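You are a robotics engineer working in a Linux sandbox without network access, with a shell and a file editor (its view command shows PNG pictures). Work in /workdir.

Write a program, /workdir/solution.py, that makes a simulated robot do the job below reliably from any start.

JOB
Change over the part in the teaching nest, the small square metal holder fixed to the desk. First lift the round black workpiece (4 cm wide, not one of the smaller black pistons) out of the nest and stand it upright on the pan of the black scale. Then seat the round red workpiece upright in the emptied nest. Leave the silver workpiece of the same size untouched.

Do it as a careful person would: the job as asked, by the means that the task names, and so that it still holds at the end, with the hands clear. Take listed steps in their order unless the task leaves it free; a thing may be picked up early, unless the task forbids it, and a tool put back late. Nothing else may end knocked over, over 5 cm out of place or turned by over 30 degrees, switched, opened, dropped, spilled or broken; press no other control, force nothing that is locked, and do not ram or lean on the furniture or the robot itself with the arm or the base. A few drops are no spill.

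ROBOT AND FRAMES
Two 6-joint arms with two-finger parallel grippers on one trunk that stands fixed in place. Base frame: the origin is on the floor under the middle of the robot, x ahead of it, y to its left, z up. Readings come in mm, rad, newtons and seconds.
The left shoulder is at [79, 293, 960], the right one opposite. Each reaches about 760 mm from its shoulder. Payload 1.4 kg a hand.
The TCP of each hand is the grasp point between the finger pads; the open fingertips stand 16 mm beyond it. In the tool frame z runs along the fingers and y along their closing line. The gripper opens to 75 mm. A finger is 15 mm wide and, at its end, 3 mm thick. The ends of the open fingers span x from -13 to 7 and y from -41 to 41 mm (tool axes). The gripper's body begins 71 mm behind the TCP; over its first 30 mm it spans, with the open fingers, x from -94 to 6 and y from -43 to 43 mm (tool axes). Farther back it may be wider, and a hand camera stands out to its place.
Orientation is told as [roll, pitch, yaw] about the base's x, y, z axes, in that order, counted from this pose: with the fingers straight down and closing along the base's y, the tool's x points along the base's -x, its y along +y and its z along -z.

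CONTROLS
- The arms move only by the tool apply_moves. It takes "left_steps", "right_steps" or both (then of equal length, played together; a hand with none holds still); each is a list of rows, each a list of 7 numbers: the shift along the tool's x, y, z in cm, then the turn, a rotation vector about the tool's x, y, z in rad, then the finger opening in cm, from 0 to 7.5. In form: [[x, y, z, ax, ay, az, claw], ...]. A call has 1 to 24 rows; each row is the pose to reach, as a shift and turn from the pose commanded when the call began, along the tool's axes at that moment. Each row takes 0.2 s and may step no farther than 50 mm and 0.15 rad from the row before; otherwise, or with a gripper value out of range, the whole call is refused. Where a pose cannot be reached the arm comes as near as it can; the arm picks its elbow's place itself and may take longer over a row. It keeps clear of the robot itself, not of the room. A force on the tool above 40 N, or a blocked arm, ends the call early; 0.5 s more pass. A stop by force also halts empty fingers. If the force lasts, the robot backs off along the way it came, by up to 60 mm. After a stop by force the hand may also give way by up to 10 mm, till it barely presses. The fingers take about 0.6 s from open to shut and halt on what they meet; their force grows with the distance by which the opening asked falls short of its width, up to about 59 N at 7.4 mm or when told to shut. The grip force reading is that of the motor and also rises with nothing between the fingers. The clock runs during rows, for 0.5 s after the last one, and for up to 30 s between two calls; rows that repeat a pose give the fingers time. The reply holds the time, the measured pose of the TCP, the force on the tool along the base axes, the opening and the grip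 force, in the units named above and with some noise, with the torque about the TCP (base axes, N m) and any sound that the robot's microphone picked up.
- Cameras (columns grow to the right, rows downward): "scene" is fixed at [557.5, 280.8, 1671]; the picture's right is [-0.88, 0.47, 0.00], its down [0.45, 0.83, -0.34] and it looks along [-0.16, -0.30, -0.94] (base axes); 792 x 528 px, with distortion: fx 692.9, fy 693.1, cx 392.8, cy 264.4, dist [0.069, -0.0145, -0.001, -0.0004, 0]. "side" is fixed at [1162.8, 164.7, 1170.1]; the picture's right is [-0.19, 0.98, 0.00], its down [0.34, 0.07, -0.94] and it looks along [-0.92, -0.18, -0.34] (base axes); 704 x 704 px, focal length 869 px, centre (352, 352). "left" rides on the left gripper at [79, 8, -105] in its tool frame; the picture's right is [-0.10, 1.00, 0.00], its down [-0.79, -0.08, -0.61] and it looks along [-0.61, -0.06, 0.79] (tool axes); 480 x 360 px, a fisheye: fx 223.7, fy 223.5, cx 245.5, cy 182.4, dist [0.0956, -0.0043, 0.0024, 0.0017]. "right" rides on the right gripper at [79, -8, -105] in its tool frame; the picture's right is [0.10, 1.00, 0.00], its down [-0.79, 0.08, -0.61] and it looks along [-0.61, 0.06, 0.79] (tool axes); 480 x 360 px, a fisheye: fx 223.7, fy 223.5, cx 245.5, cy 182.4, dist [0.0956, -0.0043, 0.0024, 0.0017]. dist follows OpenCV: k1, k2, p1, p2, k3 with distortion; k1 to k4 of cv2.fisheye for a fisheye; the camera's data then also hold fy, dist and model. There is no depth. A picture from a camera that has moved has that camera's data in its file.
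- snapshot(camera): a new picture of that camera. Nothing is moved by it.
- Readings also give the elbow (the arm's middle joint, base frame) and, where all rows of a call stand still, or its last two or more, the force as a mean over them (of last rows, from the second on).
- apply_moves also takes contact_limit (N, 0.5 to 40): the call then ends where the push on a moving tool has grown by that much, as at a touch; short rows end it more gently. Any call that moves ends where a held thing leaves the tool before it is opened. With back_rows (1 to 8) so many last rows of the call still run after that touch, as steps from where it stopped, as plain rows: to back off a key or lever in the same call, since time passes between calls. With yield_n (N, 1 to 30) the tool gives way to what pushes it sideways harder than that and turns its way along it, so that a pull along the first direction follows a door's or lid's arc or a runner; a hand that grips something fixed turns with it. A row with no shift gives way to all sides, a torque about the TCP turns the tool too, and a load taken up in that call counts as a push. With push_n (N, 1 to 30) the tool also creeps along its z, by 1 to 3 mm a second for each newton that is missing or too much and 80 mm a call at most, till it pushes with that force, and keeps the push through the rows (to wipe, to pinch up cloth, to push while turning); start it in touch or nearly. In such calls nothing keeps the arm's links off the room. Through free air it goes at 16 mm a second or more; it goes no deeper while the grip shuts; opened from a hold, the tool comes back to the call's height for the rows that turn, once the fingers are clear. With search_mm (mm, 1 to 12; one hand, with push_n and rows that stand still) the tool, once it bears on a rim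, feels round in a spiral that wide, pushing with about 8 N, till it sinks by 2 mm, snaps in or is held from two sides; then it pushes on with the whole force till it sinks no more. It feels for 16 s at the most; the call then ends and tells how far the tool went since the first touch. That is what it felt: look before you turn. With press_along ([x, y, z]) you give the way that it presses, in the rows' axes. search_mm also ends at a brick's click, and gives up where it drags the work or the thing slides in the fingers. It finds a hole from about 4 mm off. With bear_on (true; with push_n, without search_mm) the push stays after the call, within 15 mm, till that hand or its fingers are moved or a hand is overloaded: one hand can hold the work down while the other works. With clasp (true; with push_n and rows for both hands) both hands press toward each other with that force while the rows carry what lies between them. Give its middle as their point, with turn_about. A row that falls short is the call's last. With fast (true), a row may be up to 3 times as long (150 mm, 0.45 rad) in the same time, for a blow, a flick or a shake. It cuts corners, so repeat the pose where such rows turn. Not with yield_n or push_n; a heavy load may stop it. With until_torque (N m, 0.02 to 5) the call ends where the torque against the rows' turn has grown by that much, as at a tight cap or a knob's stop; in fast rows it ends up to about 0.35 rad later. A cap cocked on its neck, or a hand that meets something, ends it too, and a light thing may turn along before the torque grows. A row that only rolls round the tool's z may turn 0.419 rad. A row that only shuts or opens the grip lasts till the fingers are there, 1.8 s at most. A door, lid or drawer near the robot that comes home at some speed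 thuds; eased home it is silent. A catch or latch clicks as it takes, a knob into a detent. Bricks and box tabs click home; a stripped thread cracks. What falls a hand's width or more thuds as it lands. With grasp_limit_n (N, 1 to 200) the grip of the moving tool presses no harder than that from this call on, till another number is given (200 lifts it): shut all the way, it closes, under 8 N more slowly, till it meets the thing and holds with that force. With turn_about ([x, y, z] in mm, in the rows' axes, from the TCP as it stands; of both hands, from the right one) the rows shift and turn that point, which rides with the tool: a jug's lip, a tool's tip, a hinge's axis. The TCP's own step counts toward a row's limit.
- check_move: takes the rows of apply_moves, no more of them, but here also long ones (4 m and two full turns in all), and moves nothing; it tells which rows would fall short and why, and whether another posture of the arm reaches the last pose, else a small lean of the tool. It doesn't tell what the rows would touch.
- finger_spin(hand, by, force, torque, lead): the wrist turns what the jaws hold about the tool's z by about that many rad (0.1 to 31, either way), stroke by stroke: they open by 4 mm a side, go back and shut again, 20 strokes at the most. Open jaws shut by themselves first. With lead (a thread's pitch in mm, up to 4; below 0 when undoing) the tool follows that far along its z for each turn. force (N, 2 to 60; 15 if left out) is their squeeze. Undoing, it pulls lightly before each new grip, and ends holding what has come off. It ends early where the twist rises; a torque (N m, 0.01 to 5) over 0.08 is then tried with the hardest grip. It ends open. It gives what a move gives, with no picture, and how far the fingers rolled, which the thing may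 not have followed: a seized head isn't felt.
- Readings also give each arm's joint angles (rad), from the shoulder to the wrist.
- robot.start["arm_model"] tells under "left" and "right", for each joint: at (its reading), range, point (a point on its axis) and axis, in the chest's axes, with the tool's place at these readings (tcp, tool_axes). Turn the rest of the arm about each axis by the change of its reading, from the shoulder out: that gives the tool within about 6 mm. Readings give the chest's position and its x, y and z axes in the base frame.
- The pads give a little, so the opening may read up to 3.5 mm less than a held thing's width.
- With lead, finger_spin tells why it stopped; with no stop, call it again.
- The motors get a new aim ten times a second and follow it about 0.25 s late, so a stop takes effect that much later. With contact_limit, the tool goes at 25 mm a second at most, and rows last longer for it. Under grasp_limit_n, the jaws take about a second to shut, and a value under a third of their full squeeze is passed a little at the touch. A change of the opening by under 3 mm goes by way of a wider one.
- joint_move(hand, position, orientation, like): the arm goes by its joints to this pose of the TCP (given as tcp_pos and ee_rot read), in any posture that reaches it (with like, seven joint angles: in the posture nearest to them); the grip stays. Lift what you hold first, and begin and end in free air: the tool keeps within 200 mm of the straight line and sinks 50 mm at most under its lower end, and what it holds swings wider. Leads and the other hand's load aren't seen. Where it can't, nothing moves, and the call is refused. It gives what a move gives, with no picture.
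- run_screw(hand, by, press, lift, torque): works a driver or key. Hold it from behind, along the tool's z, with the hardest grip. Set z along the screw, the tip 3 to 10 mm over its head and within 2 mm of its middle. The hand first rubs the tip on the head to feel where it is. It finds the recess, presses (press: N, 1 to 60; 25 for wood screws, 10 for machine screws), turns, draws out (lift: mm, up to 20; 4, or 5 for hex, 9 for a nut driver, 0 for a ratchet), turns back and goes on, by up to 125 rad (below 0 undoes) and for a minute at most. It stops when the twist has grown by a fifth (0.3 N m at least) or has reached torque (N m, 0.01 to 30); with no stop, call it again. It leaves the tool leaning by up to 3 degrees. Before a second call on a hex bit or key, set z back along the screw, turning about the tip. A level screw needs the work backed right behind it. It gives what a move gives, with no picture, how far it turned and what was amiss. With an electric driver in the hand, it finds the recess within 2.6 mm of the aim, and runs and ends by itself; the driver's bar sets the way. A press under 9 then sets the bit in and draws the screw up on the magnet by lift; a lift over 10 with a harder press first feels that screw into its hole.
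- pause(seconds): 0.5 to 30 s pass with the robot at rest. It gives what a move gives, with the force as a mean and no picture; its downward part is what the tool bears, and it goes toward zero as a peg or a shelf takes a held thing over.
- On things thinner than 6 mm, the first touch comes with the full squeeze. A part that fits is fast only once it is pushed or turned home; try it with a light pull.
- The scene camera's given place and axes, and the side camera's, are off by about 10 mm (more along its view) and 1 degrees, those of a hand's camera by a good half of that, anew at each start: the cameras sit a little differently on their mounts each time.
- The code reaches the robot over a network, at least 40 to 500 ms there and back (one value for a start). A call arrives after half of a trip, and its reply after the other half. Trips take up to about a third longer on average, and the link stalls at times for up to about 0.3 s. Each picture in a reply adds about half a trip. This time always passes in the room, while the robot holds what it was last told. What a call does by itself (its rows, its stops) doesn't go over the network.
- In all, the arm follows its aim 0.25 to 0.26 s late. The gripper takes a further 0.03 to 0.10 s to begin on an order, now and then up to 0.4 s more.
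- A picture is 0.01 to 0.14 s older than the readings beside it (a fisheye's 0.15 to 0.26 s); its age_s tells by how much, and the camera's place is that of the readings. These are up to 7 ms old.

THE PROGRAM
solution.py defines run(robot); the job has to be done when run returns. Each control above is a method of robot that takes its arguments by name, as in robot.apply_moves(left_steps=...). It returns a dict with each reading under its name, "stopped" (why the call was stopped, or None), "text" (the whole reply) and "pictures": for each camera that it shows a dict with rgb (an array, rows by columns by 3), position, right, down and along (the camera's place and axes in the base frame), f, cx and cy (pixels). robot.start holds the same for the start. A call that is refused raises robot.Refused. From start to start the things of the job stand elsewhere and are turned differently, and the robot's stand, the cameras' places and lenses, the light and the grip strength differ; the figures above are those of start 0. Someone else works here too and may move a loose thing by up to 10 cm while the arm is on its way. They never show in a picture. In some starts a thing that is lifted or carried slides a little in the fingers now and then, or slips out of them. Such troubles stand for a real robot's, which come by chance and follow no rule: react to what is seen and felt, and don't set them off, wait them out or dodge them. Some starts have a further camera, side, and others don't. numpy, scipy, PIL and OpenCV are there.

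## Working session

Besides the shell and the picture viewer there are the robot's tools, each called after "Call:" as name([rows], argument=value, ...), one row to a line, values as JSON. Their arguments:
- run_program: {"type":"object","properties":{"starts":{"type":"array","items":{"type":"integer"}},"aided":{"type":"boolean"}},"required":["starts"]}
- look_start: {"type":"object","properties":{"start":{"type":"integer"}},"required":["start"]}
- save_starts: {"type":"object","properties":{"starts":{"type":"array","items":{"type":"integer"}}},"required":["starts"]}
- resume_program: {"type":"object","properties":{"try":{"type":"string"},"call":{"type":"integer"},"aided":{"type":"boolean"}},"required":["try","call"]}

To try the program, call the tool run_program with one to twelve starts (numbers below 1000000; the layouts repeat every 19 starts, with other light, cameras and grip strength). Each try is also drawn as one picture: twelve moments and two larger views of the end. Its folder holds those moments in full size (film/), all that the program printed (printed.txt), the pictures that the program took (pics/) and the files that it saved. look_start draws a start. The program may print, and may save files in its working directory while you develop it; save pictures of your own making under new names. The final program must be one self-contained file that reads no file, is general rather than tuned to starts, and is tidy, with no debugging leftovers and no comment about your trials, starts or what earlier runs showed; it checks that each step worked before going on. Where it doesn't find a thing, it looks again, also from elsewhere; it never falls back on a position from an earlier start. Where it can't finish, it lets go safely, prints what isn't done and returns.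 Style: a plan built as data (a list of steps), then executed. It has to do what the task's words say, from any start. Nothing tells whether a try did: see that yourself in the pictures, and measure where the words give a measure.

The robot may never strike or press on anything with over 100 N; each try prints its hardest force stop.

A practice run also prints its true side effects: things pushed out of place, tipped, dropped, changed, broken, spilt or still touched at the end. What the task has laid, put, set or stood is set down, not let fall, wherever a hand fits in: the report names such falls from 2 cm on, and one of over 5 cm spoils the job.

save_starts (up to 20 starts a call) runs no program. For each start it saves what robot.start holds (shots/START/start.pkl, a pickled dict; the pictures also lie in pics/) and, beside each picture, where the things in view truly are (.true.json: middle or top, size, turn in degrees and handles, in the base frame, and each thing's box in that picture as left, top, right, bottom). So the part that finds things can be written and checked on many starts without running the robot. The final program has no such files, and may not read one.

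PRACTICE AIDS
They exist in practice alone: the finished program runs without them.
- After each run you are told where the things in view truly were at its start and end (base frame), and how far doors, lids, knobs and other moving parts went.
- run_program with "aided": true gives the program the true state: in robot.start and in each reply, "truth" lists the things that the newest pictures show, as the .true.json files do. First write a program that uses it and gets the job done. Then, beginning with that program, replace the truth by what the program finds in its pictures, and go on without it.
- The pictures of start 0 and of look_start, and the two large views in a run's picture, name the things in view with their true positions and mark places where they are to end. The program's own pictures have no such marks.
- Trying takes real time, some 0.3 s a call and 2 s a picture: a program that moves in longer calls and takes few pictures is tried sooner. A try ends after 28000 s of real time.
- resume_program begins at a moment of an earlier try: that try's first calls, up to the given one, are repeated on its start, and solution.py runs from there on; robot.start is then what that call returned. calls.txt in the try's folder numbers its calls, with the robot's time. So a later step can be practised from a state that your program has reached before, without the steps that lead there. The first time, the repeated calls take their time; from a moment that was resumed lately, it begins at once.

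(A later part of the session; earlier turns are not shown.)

View /workdir/pics/m0.png

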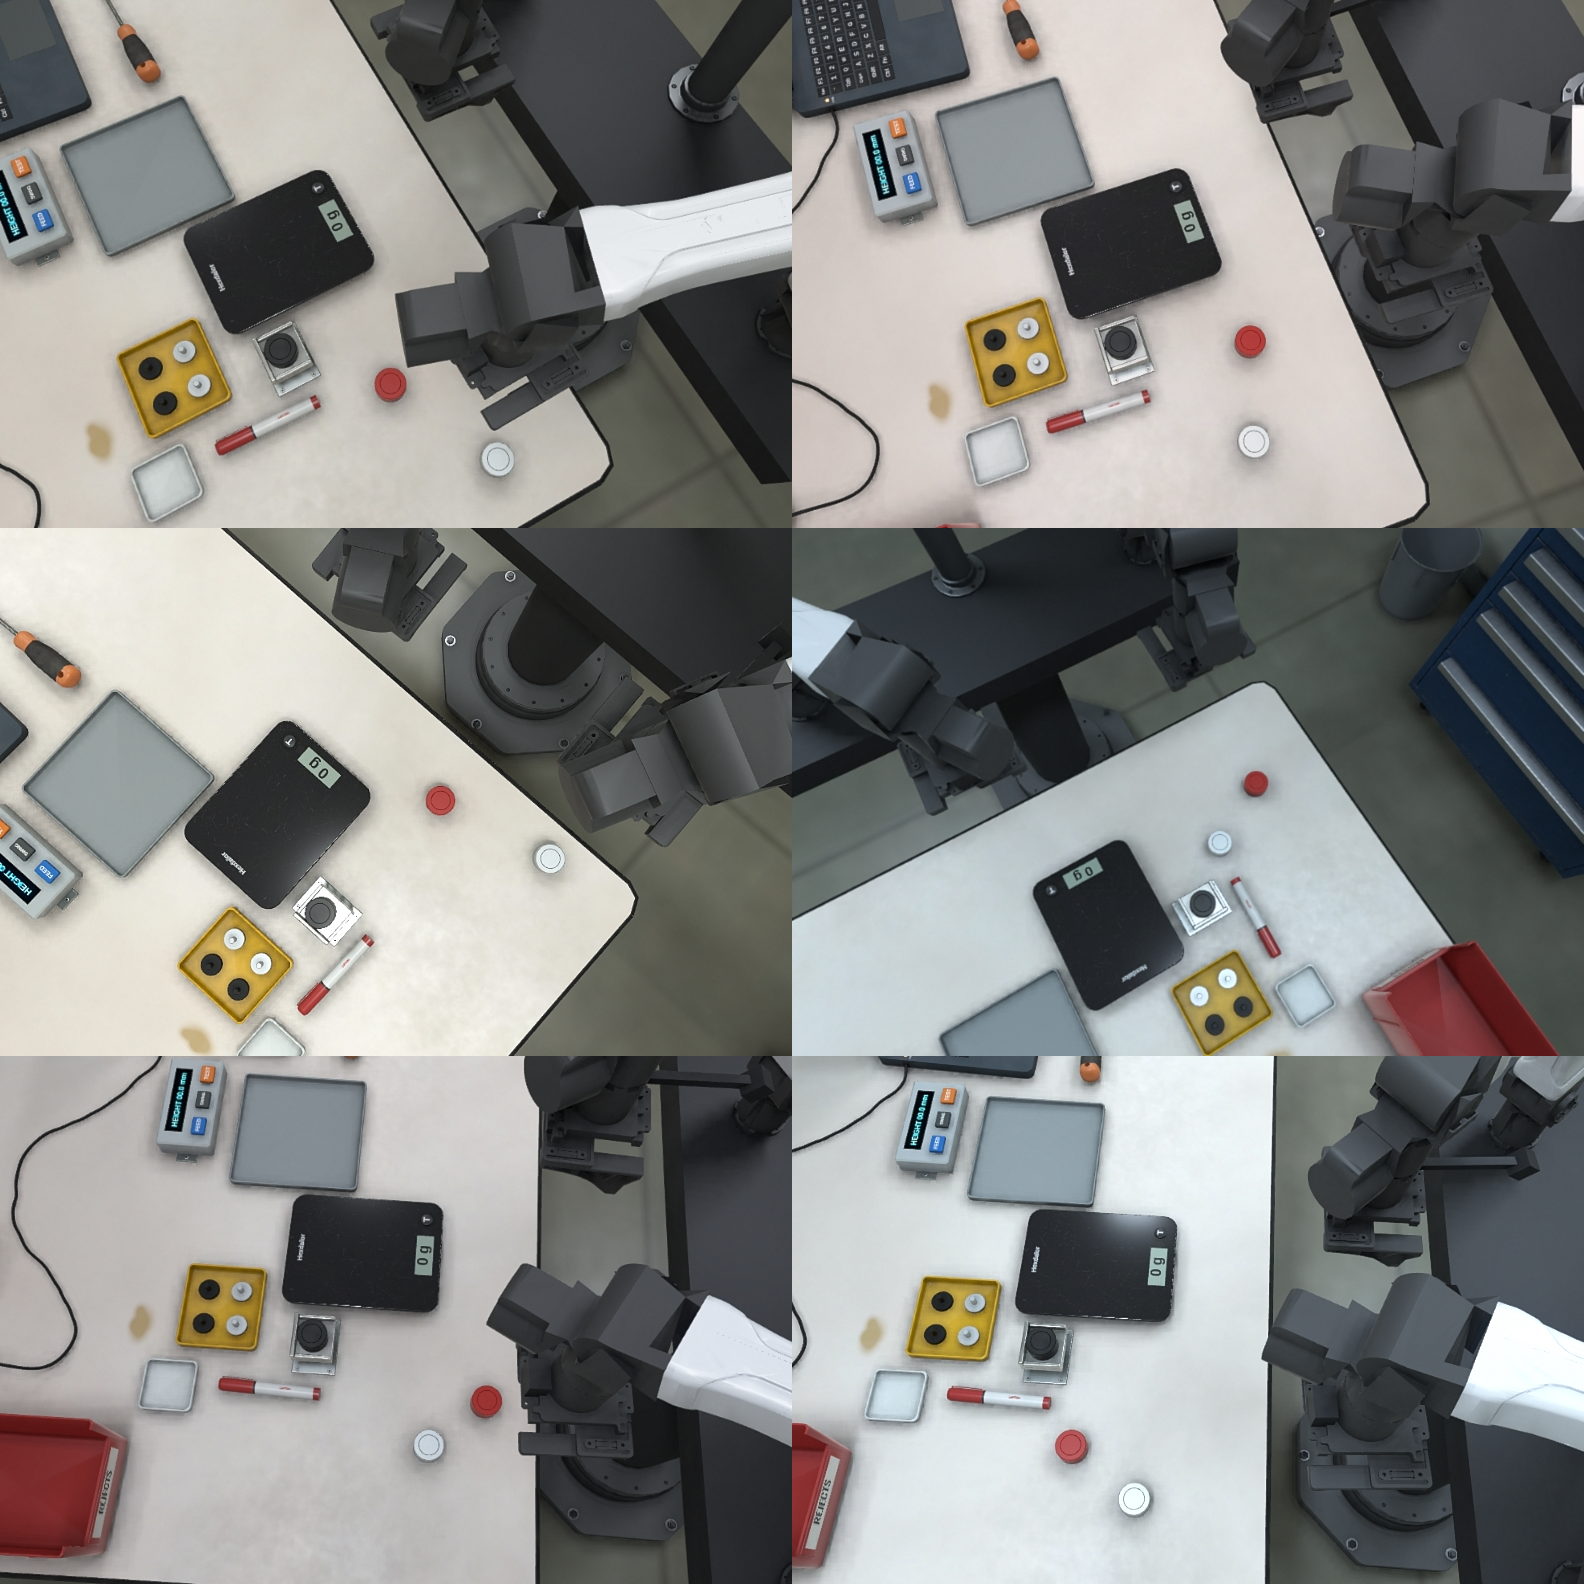

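View /workdir/pics/m1.png

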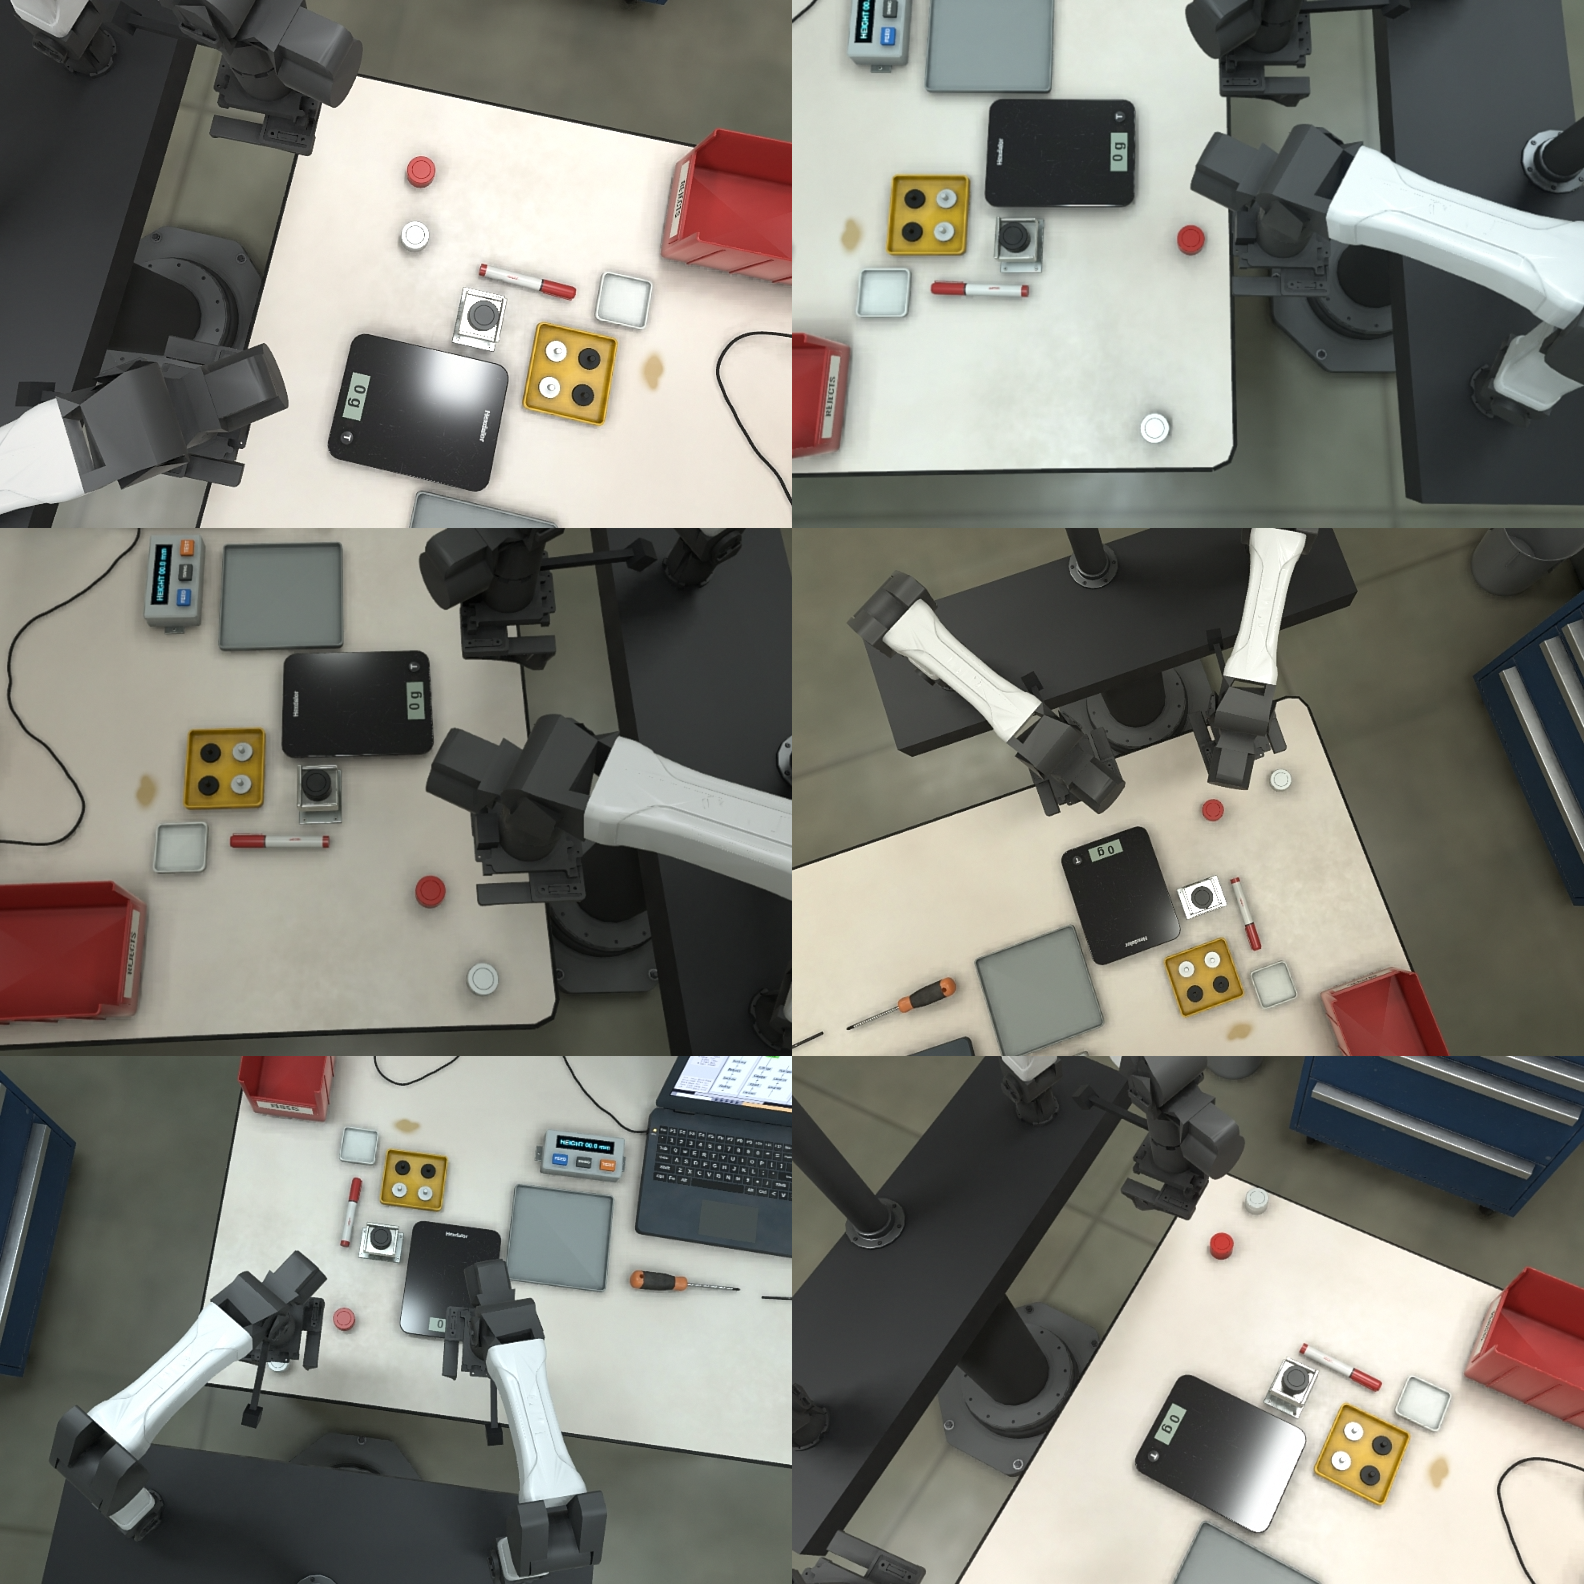

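View /workdir/pics/m2.png

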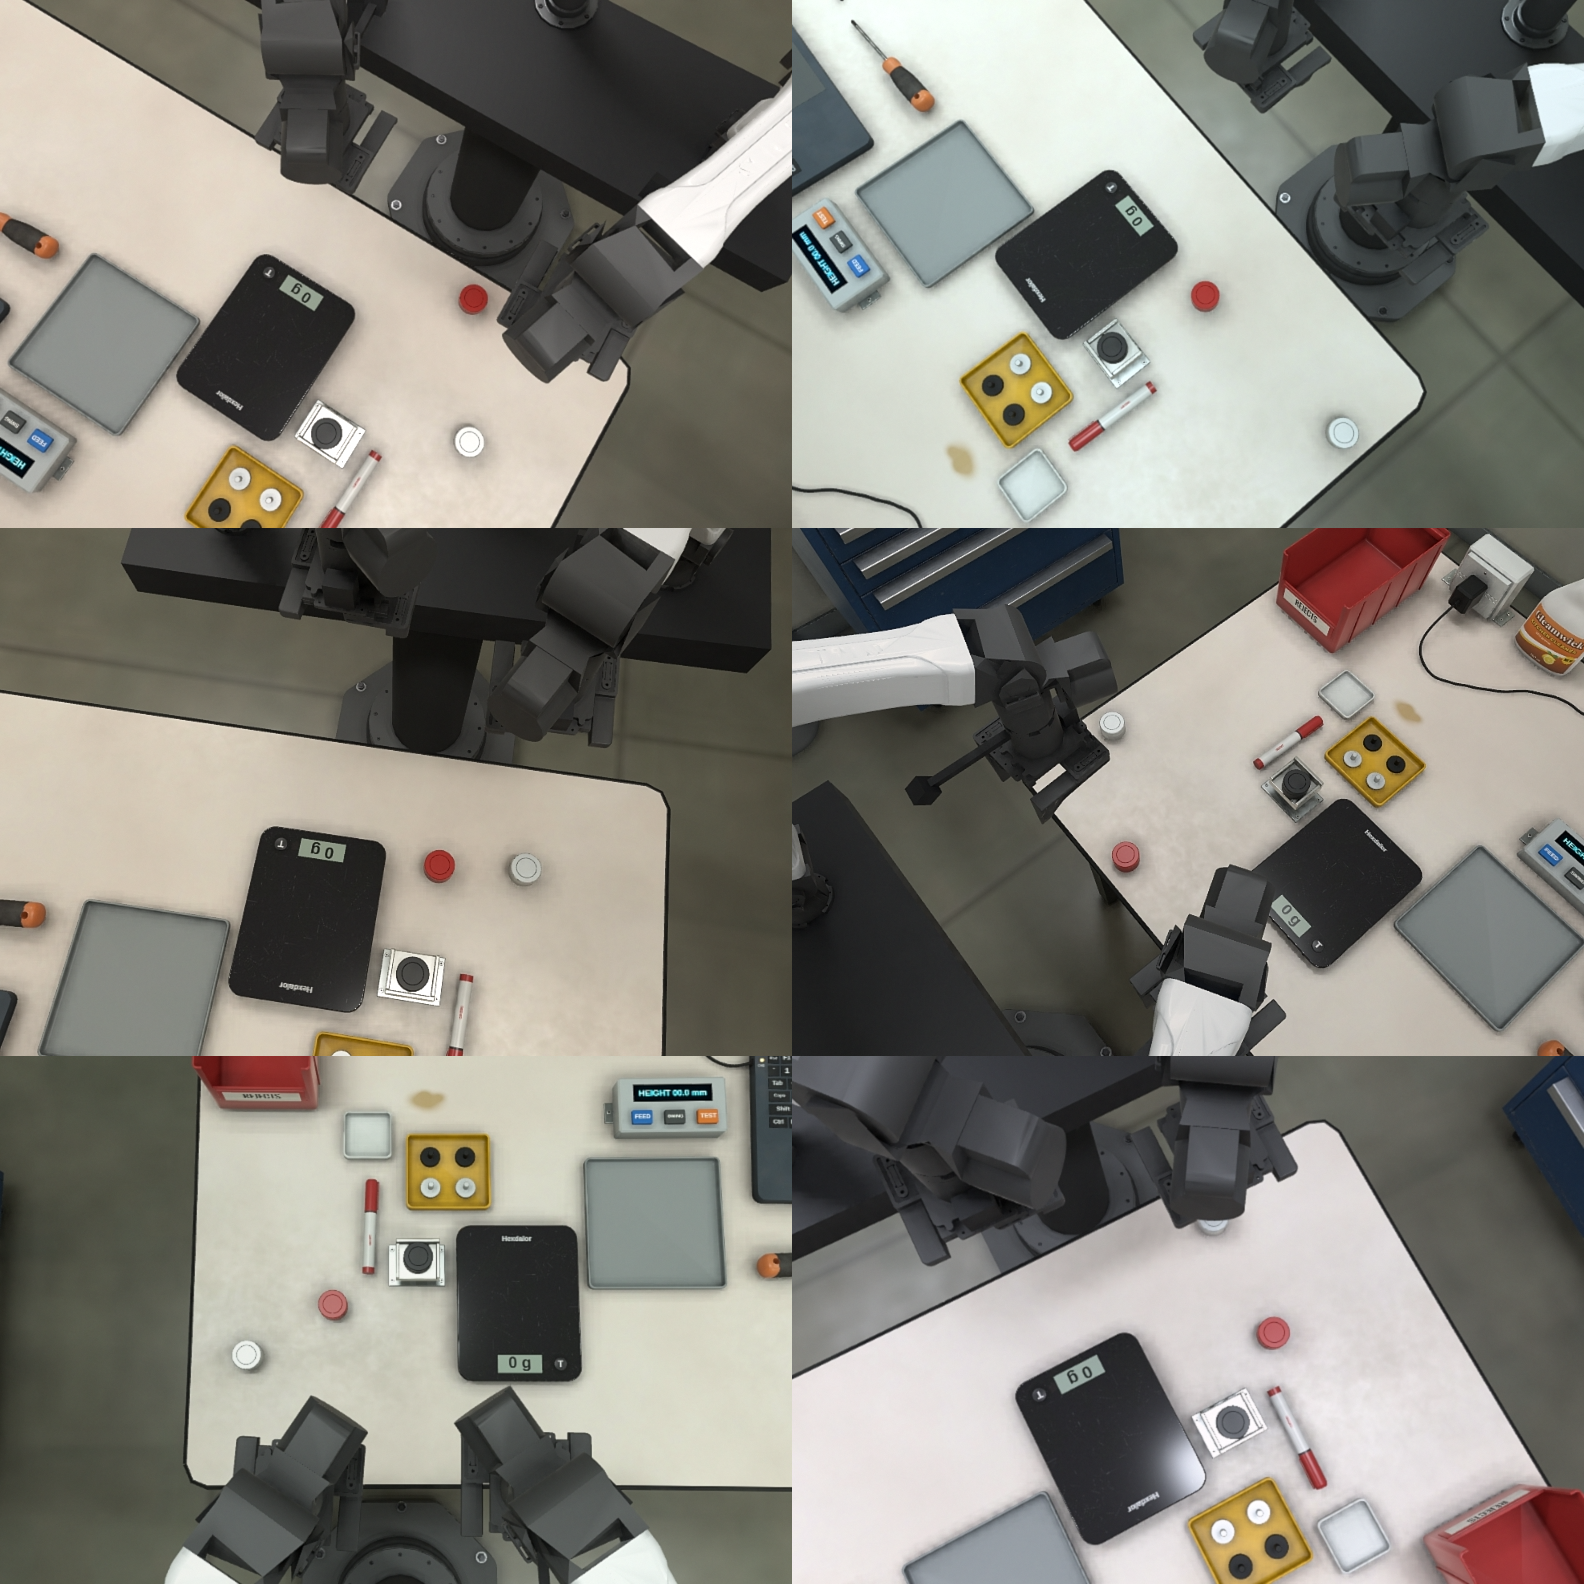

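```bash
cd /workdir; cat > lib.py <<'E'
import pickle,json,glob,cv2
import numpy as np
def load(i):
    s=pickle.load(open(f'/workdir/shots/{i}/start.pkl','rb'))
    T={}
    for c in s['pictures']:
        for t in json.load(open(f'/workdir/shots/{i}/pics/000_{c}.true.json'))['things']:
            d=T.setdefault(t['name'],dict(t))
            if 'box' in t: d['box_'+c]=t['box']
    return s,T
def tile(ims,n):
    ims=list(ims)
    while len(ims)%n: ims.append(ims[0]*0)
    return np.vstack([np.hstack(ims[j:j+n]) for j in range(0,len(ims),n)])
def crop(im,c,r,out=400):
    M=np.array([[out/(2*r),0,out/2-c[0]*out/(2*r)],[0,out/(2*r),out/2-c[1]*out/(2*r)]])
    return cv2.warpAffine(im,M,(out,out),flags=cv2.INTER_CUBIC)
def save(n,im): cv2.imwrite('/workdir/pics/'+n+'.png',im[...,::-1] if im.ndim==3 else im)
E
python3 - <<'E'
from lib import *
ims=[]
for i in range(20):
    s,T=load(i)
    p=s['pictures']['side']
    b=T['black workpiece'].get('box_side')
    print(i,p['position'],p['f'],b)
    if b: ims.append(crop(p['rgb'],((b[0]+b[2])/2,(b[1]+b[3])/2+15),65,380))
save('nestside',tile(ims[:12],4))
E
```

```text
0 [1162.8  164.7 1170.1] 868.6 [307, 515, 358, 555]
1 [1153.3 -140.7 1178.9] 947.6 [425, 479, 484, 528]
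2 [1216.3  -30.2 1208.7] 967.1 [393, 514, 453, 563]
3 [1137.9  362.4 1191. ] 912.5 [280, 518, 333, 567]
4 [ 911.   566.2 1180.6] 852.3 [169, 508, 221, 557]
5 [ 829.   685.8 1228.5] 871.6 [143, 457, 192, 501]
6 [1059.2 -358.6 1154.6] 891.3 [479, 444, 534, 491]
7 [1373.7 -497.9 1351.7] 967.1 [437, 433, 476, 466]
8 [ 983.2 -469.9 1196.1] 893.4 [466, 443, 520, 493]
9 [ 264.9 -735.8 1185.2] 864.9 [461, 418, 502, 451]
10 [1443.7   95.5 1322.2] 967.1 [355, 482, 394, 512]
11 [ 975.  -676.4 1072.1] 674.9 [595, 426, 632, 451]
12 [1140.7  312.1 1091.1] 875.7 [297, 527, 353, 572]
13 [ 970.7 -578.5 1193.6] 873.3 [505, 419, 556, 466]
14 [1032.6 -463.6 1097.7] 882.6 [510, 457, 565, 499]
15 [1155.7  416.1 1233.7] 822.8 [230, 472, 276, 517]
16 [1036.9  490.6 1196.3] 945.4 [208, 487, 260, 536]
17 [1061.6 -274.5 1215.2] 934.6 [426, 467, 483, 519]
18 [ 851.7  574.7 1090.5] 899.1 [172, 504, 227, 550]
19 [ 917.5  632.5 1127. ] 951.7 [175, 474, 228, 517]
```

View /workdir/pics/nestside.png

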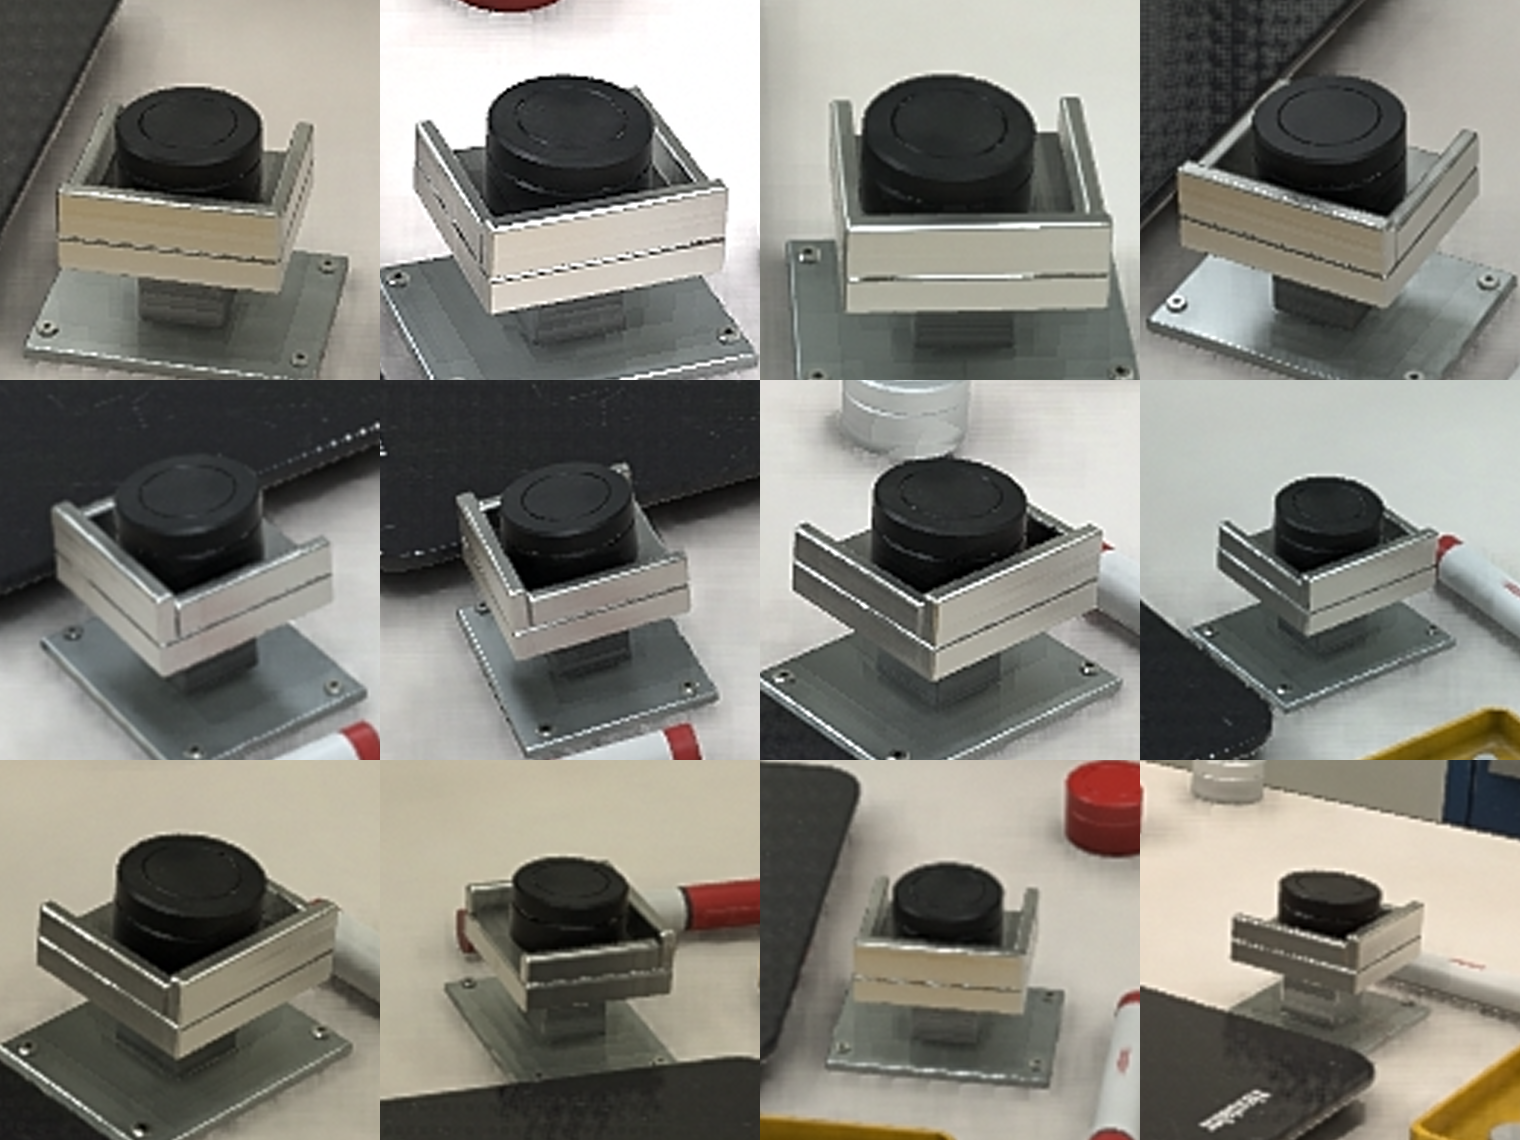

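```bash
cd /workdir; cat > kin.py <<'E'
import numpy as np
from scipy.spatial.transform import Rotation as Rot
from scipy.optimize import least_squares
DOWN=np.diag([-1.,1.,-1.])
def rv(v): return Rot.from_rotvec(v).as_matrix()
def tool_R(rpy): return Rot.from_euler('xyz',rpy).as_matrix()@DOWN
def grip_R(yaw,lean): return tool_R([0,-lean,yaw])
def fk(m,q,chest=np.array([0,0,960.]),full=False):
    R=np.eye(3);t=np.zeros(3);pts=[];axs=[]
    for a,p,ax,qq in zip(m['at'],m['point'],m['axis'],q):
        p=np.array(p);ax=np.array(ax)
        pts.append(R@p+t+chest);axs.append(R@ax)
        r=rv(ax*(qq-a))
        t=t+R@(p-r@p);R=R@r
    out=(R@np.array(m['tcp'])+t+chest,R@np.array(m['tool_axes']).T)
    return out+(np.array(pts),np.array(axs)) if full else out
def ik(m,p,R,q0=None):
    idx=[0,1,3,4,5,6];rg=np.array(m['range'])[idx]
    q=np.array(m['at'] if q0 is None else q0,float)
    def f(x):
        q[idx]=x;pp,RR=fk(m,q)
        return np.r_[pp-p,300*Rot.from_matrix(RR@R.T).as_rotvec()]
    r=least_squares(f,np.clip(q[idx],rg[:,0]+1e-3,rg[:,1]-1e-3),bounds=(rg[:,0],rg[:,1]))
    q[idx]=r.x
    return q,np.linalg.norm(r.fun)
E
python3 - <<'E'
from lib import *
from kin import *
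np.set_printoptions(precision=2,suppress=True,linewidth=150)
s,T=load(0);m=s['arm_model']['left']
print(fk(m,m['at']),tool_R(s['left_ee_rot']))
P=np.array(m['point']);print(np.linalg.norm(P[3]-P[1]),np.linalg.norm(P[4]-P[3]))
for p in [(585,35,812),(585,-15,812),(635,85,812),(635,35,812),(635,-15,812),(685,85,812),(685,35,812),(685,-15,812),(648,-155,790),(618,-125,790),(372,107,775),(428,258,775),(330,258,775)]:
    yaw=np.arctan2(p[1]-300,p[0]-60);ok=[]
    for th in range(0,76,5):
        R=grip_R(yaw,np.radians(th))
        q,e=ik(m,np.array(p)-8*R[:,2],R)
        if e<.5: ok.append((th,q.copy()))
    print(p,[o[0] for o in ok],ok[0][1] if ok else None,ok[-1][1] if ok else None)
ims=[cv2.resize(load(i)[0]['pictures']['left']['rgb'],None,fx=1.6,fy=1.6,interpolation=cv2.INTER_CUBIC) for i in (1,2,3,8)]
save('lefts',tile(ims,2))
E
```

```text
(array([349.6, 182.5, 967.6]), array([[-1.  ,  0.  ,  0.  ],
       [ 0.  ,  1.  , -0.01],
       [-0.  , -0.01, -1.  ]])) [[-1.    0.    0.  ]
 [ 0.    1.   -0.01]
 [-0.   -0.01 -1.  ]]
263.9300854393072 252.2706681324644
(585, 35, 812) [25, 30, 35, 40, 45, 50, 55, 60, 65, 70, 75] [0.47 1.26 0.   0.5  0.95 1.57 0.  ] [ 0.47  0.87  0.    1.93 -0.97  1.57  0.  ]
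(585, -15, 812) [30, 35, 40, 45, 50, 55, 60, 65, 70, 75] [0.54 1.3  0.   0.43 0.88 1.57 0.  ] [ 0.54  0.92  0.    1.81 -0.9   1.57  0.  ]
(635, 85, 812) [30, 35, 40, 45, 50, 55, 60, 65, 70, 75] [0.36 1.35 0.   0.34 0.93 1.57 0.  ] [ 0.36  0.93  0.    1.8  -0.89  1.57  0.  ]
(635, 35, 812) [35, 40, 45, 50, 55, 60, 65, 70, 75] [0.43 1.31 0.   0.46 0.76 1.57 0.  ] [ 0.43  0.97  0.    1.69 -0.83  1.57  0.  ]
(635, -15, 812) [40, 45, 50, 55, 60, 65, 70, 75] [0.5  1.35 0.   0.4  0.69 1.57 0.  ] [ 0.5   1.03  0.    1.55 -0.75  1.57  0.  ]
(685, 85, 812) [45, 50, 55, 60, 65, 70, 75] [0.33 1.21 0.   0.74 0.4  1.57 0.  ] [ 0.33  1.05  0.    1.52 -0.73  1.57  0.  ]
(685, 35, 812) [50, 55, 60, 65, 70, 75] [0.4  1.23 0.   0.76 0.28 1.57 0.  ] [ 0.4   1.1   0.    1.4  -0.67  1.57  0.  ]
(685, -15, 812) [55, 60, 65, 70, 75] [0.47 1.29 0.   0.7  0.2  1.57 0.  ] [ 0.47  1.18  0.    1.24 -0.58  1.57  0.  ]
(648, -155, 790) [70, 75] [ 0.66  1.47  0.    0.62 -0.17  1.57  0.  ] [ 0.66  1.45  0.    0.76 -0.37  1.57  0.  ]
(618, -125, 790) [55, 60, 65, 70, 75] [0.65 1.33 0.   0.69 0.16 1.57 0.  ] [ 0.65  1.24  0.    1.21 -0.61  1.57  0.  ]
(372, 107, 775) [0, 5, 10, 15, 20, 25, 30, 35, 40, 45, 50, 55, 60, 65] [0.55 0.73 0.   1.63 0.78 1.57 0.  ] [ 0.55  0.64  0.    2.81 -1.44  1.57  0.  ]
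(428, 258, 775) [0, 5, 10, 15, 20, 25, 30, 35, 40, 45, 50, 55, 60, 65] [0.11 0.74 0.   1.61 0.78 1.57 0.  ] [ 0.11  0.64  0.    2.8  -1.43  1.57  0.  ]
(330, 258, 775) [0, 5, 10, 15, 20, 25, 30, 35, 40, 45, 50] [0.15 0.45 0.   2.12 0.57 1.57 0.  ] [ 0.15  0.21  0.    3.03 -0.97  1.57  0.  ]
```

View /workdir/pics/lefts.png

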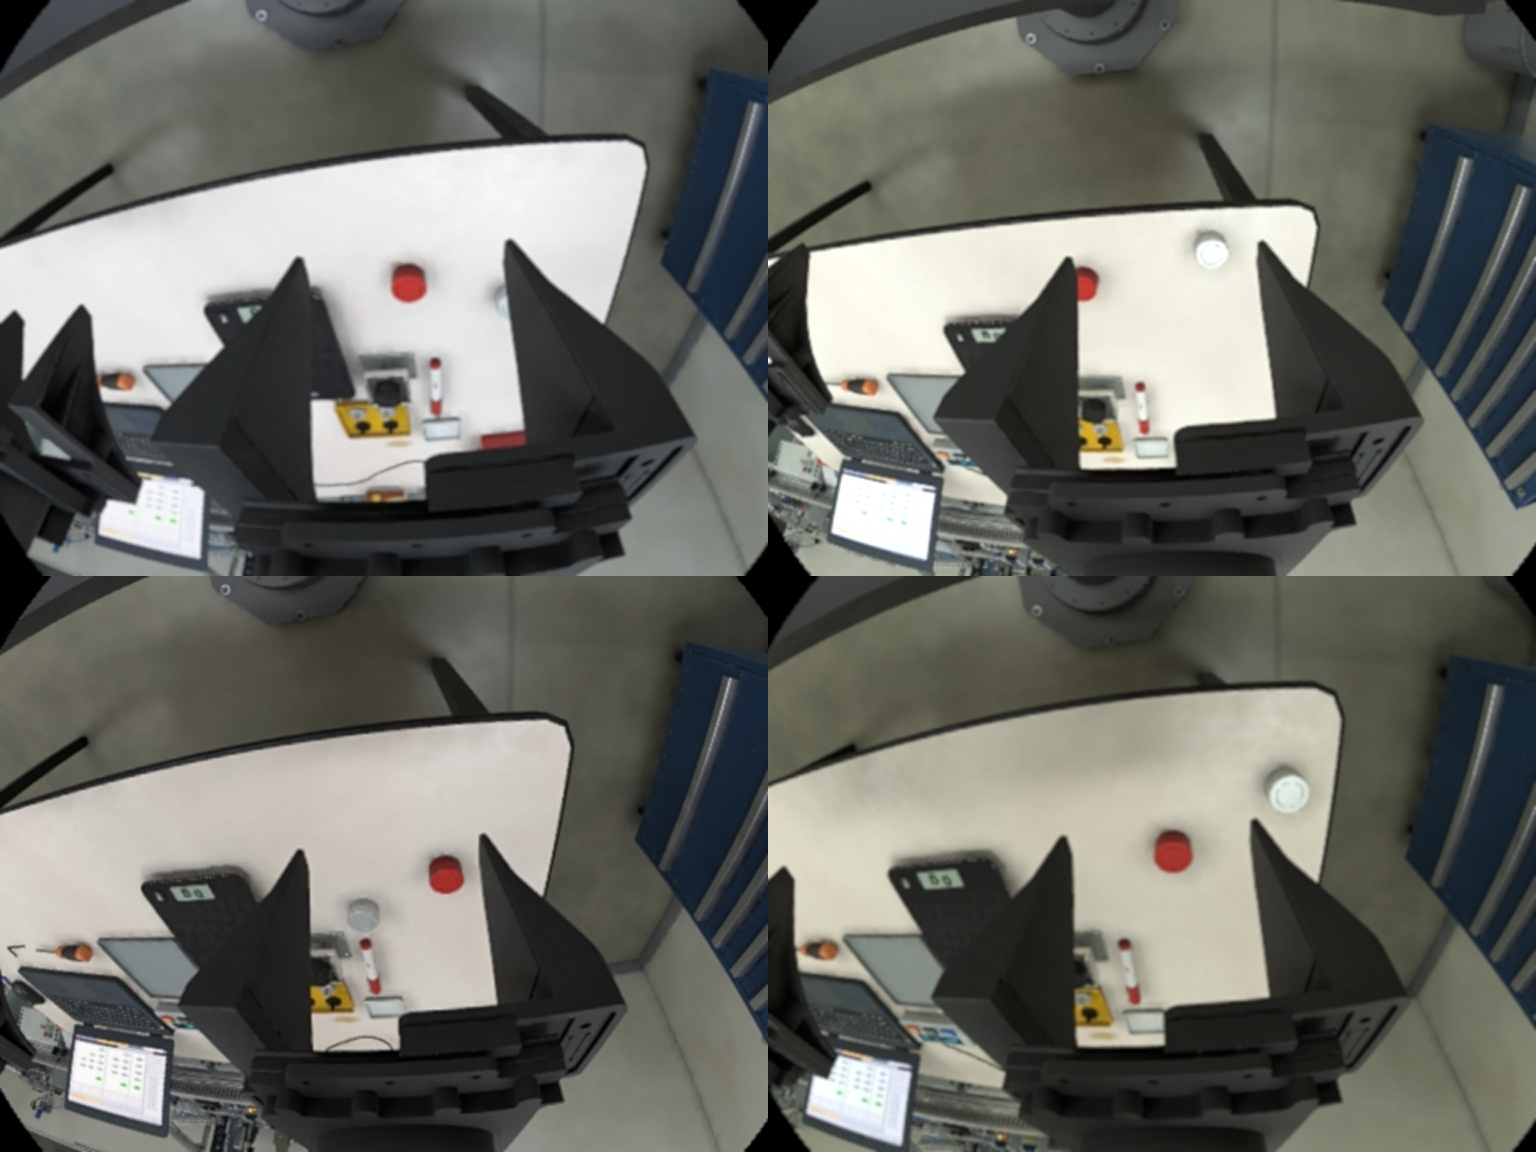

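```bash
cd /workdir; cat > head_explore.py <<'E'
import numpy as np, pickle
from scipy.spatial.transform import Rotation as Rot
np.set_printoptions(precision=1,suppress=True,linewidth=170)
DOWN=np.diag([-1.,1.,-1.])
def rv(v): return Rot.from_rotvec(v).as_matrix()
def lg(R): return Rot.from_matrix(R).as_rotvec()
def tool_R(rpy): return Rot.from_euler('xyz',rpy).as_matrix()@DOWN
def grip_R(yaw,lean): return tool_R([0,-lean,yaw])
LOG=[]
class Arm:
    def __init__(s,robot,side):
        s.r=robot;s.side=side;s.last=robot.start;s.claw=7.5
        s.cp,s.cR=s.pose()
    def pose(s):
        return np.array(s.last[s.side+'_tcp_pos']),tool_R(s.last[s.side+'_ee_rot'])
    def go(s,p,R,claw=None,step=30,hold=1,tag='',**kw):
        if claw is not None: s.claw=claw
        p=np.array(p,float)
        d=s.cR.T@(p-s.cp);w=lg(s.cR.T@R)
        n=int(max(1,np.ceil(np.linalg.norm(d)/step),np.ceil(np.linalg.norm(w)/.1)))
        n=min(n,24-hold)
        rows=[[*(d*k/n/10),*(w*k/n),s.claw] for k in list(range(1,n+1))+[n]*hold]
        rows=[[float(x) for x in r] for r in rows]
        s.last=r=s.r.apply_moves(**{s.side+'_steps':rows},**kw)
        s.cp,s.cR=p,R
        mp,mR=s.pose()
        print(tag,'t',r['time'],'cmd',p,'err',mp-p,np.degrees(lg(mR@R.T)),'F',r[s.side+'_force'],'gap',r[s.side+'_finger_gap'],r[s.side+'_finger_force'],r['stopped'],list(r['pictures']))
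        LOG.append(dict(r,tag=tag,cmd=(p,R),kind='move'))
        return r
def snap(robot,cam,tag=''):
    r=robot.snapshot(camera=cam);LOG.append(dict(r,tag=tag,kind='snap'));return r
def dump(robot):
    pickle.dump([dict(robot.start,tag='start',kind='start')]+LOG,open('log.pkl','wb'))
E
cat head_explore.py > solution.py; cat >> solution.py <<'E'
def run(robot):
    L=Arm(robot,'left');Rr=Arm(robot,'right')
    T={t['name']:t for t in (robot.start['truth']['things'] if isinstance(robot.start['truth'],dict) else robot.start['truth'])}
    nest=np.array(T['teaching nest on the desk']['top'])
    try:
        r=L.go([450,200,900],grip_R(0,0),tag='a');print(r['text']);print(r.keys())
        r=snap(robot,'left','open');print(r['text']);print(r.keys())
        L.go([450,200,900],grip_R(0,0),claw=4,tag='a');snap(robot,'left','40')
        L.go([450,200,900],grip_R(0,0),claw=0,tag='a');snap(robot,'left','0')
        L.go([500,150,950],grip_R(-1.5,0),claw=0,tag='b');snap(robot,'side','profile');snap(robot,'right','profile')
        yaw=np.arctan2(nest[1]-300,nest[0]-60);u=np.array([np.cos(yaw),np.sin(yaw),0])
        L.go([500,150,950],grip_R(yaw,0.5),claw=7.5,tag='b')
        for lean,back,up in [(30,80,150),(30,40,100),(30,20,70),(30,0,60),(50,0,60),(50,20,70),(50,40,100),(50,80,150)]:
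            L.go(nest-back*u+[0,0,up],grip_R(yaw,np.radians(lean)),tag='c');snap(robot,'left','c')
            if back==0: snap(robot,'side','c');snap(robot,'scene','c');snap(robot,'right','c')
        R=grip_R(yaw,np.radians(40));p=nest+[0,0,100]
        L.go(p,R)
        for d in [(0,0,-2)]*4+[(0,0,2)]*4+[(0,2,0)]*3+[(0,-2,0)]*4+[(2,0,0)]*3+[(-2,0,0)]*4:
            p=p+d;L.go(p,R,tag='fine')
    finally: dump(robot)
E
```

```text
(no output)
```

Call:
run_program(starts=[0], aided=true)

```text
start 0: the program ran to its end; ended at 48 s after 55 calls; force stops 0; side effects: none; picture: runs/002_start0/film.png
truly, at the start (base frame, mm): black workpiece middle [585.0, 35.0, 799.0], turned -90.0 degrees; parts scale pan top [548.0, -105.0, 768.0], turned -90.0 degrees; red workpiece middle [483.0, 130.0, 762.0], turned -30.0 degrees; teaching nest on the desk top [585.0, 35.0, 788.0], turned -90.0 degrees; silver workpiece middle [411.0, 271.0, 762.0], turned 92.0 degrees; parts scale tare button middle [444.0, -160.0, 769.0], slid to -0.0 (shut 0.0, open 2.0); parts scale middle [530.0, -105.0, 759.0], turned -90.0 degrees; marker pen middle [640.0, 100.0, 759.0], turned -2.0 degrees; silver piston middle [697.0, 15.0, 764.0], turned -90.0 degrees
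truly, at the end (base frame, mm): black workpiece middle [585.0, 35.0, 799.0], turned -90.0 degrees; parts scale pan top [548.0, -105.0, 768.0], turned -90.0 degrees; red workpiece middle [483.0, 130.0, 762.0], turned -30.0 degrees; teaching nest on the desk top [585.0, 35.0, 788.0], turned -90.0 degrees; silver workpiece middle [411.0, 271.0, 762.0], turned 92.0 degrees; marker pen middle [640.0, 100.0, 759.0], turned -2.0 degrees; silver piston middle [697.0, 15.0, 764.0], turned -90.0 degrees; black piston middle [743.0, 15.0, 764.0], turned -90.0 degrees; yellow piston tray middle [720.0, -10.0, 758.0], turned -90.0 degrees; silver piston middle [697.0, -35.0, 764.0], turned -90.0 degrees; white weighing dish middle [775.0, 105.0, 756.0], turned -90.0 degrees; black piston middle [743.0, -35.0, 764.0], turned -90.0 degrees; parts scale middle [530.0, -105.0, 759.0], turned -90.0 degrees; parts scale tare button middle [444.0, -160.0, 769.0], slid to -0.0 (shut 0.0, open 2.0); reject bin middle [930.0, 250.0, 813.0], turned -90.0 degrees; grey workpiece pallet middle [645.0, -300.0, 756.0], turned -90.0 degrees
truly, parts that move: parts scale tare button slides from 0 (shut) to 2 (open) mm: -0 at the start, -0 to -0 on the way, -0 at the end
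e []
fine t 26.6 cmd [585.  35. 886.] err [26.1 62.1 -8.6] [-0.5 -1.1 26.1] F [-4.6, 1.5, -0.3] gap 75.0 0.0 None []
fine t 27.6 cmd [585.  35. 884.] err [26.1 62.1 -6.8] [-0.5 -1.1 26.1] F [-1.8, -0.1, 1.7] gap 75.0 0.0 None []
fine t 28.8 cmd [585.  35. 882.] err [26.3 62.1 -6.4] [-0.5 -1.2 26.1] F [1.5, -0.6, 1.5] gap 75.0 0.1 None []
fine t 29.8 cmd [585.  35. 880.] err [25.7 62.4 -6.7] [-0.4 -1.  26.1] F [-0.9, -1.0, 2.0] gap 75.0 0.1 None []
fine t 30.8 cmd [585.  35. 882.] err [25.6 62.5 -8.6] [-0.4 -1.  26.1] F [-2.2, 0.5, -0.7] gap 75.0 0.1 None []
fine t 31.8 cmd [585.  35. 884.] err [ 25.6  62.5 -10.5] [-0.4 -1.  26.1] F [-3.6, 0.9, 0.6] gap 75.0 0.0 None []
fine t 32.9 cmd [585.  35. 886.] err [ 25.   62.8 -12.6] [-0.3 -1.  26.1] F [-5.6, 2.2, -2.0] gap 75.0 0.0 None []
fine t 33.9 cmd [585.  35. 888.] err [ 25.4  62.8 -12.3] [-0.3 -1.  26.1] F [-4.9, 2.6, -0.9] gap 75.0 0.0 None []
fine t 34.9 cmd [585.  37. 888.] err [ 25.7  61.6 -12. ] [-0.3 -1.  26.1] F [1.4, -0.9, 1.1] gap 75.0 0.1 None []
fine t 35.9 cmd [585.  39. 888.] err [ 22.8  61.7 -18.3] [ 0.2 -0.2 26.1] F [3.6, -2.2, -0.3] gap 75.0 0.1 None []
fine t 36.9 cmd [585.  41. 888.] err [ 21.1  62.  -21.8] [ 0.5  0.1 26.2] F [6.1, -3.4, 0.6] gap 75.0 0.0 None []
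fine t 38.0 cmd [585.  39. 888.] err [ 21.   63.8 -21.8] [ 0.5  0.1 26.1] F [1.7, -0.6, 0.1] gap 75.0 0.0 None []
fine t 39.0 cmd [585.  37. 888.] err [ 22.1  64.9 -19.5] [ 0.3 -0.2 26.1] F [-1.8, 1.1, -1.2] gap 75.0 0.1 None []
fine t 40.0 cmd [585.  35. 888.] err [ 25.2  64.6 -13.6] [-0.2 -0.8 26. ] F [-0.9, 0.3, -0.8] gap 75.0 0.1 None []
fine t 41.0 cmd [585.  33. 888.] err [27.1 65.2 -9.7] [-0.3 -1.  26. ] F [-5.9, 2.1, -1.0] gap 75.0 0.1 None []
fine t 42.0 cmd [587.  33. 888.] err [26.9 65.4 -9.2] [-0.4 -1.1 26.1] F [-6.6, 3.1, 0.0] gap 75.0 0.2 None []
fine t 43.0 cmd [589.  33. 888.] err [ 26.6  65.5 -10. ] [-0.4 -1.1 26.1] F [-7.1, 3.0, 0.0] gap 75.0 0.0 None []
fine t 44.1 cmd [591.  33. 888.] err [25.6 65.9 -9.2] [-0.4 -1.3 26.1] F [-6.9, 1.7, -0.1] gap 75.0 0.2 None []
fine t 45.1 cmd [589.  33. 888.] err [27.5 65.4 -9.1] [-0.4 -1.3 26.1] F [-1.3, -0.1, -0.2] gap 75.0 0.0 None []
fine t 46.1 cmd [587.  33. 888.] err [ 28.1  64.5 -11. ] [-0.3 -1.  25.9] F [2.0, -0.6, 0.8] gap 75.0 0.0 None []
fine t 47.1 cmd [585.  33. 888.] err [ 27.   65.  -15.5] [ 0.1 -0.4 25.9] F [3.0, -0.7, 0.3] gap 75.0 0.0 None []
fine t 48.1 cmd [583.  33. 888.] err [ 26.8  65.  -18.6] [ 0.4 -0.1 25.8] F [4.5, -2.6, -0.2] gap 75.0 0.0 None []
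```

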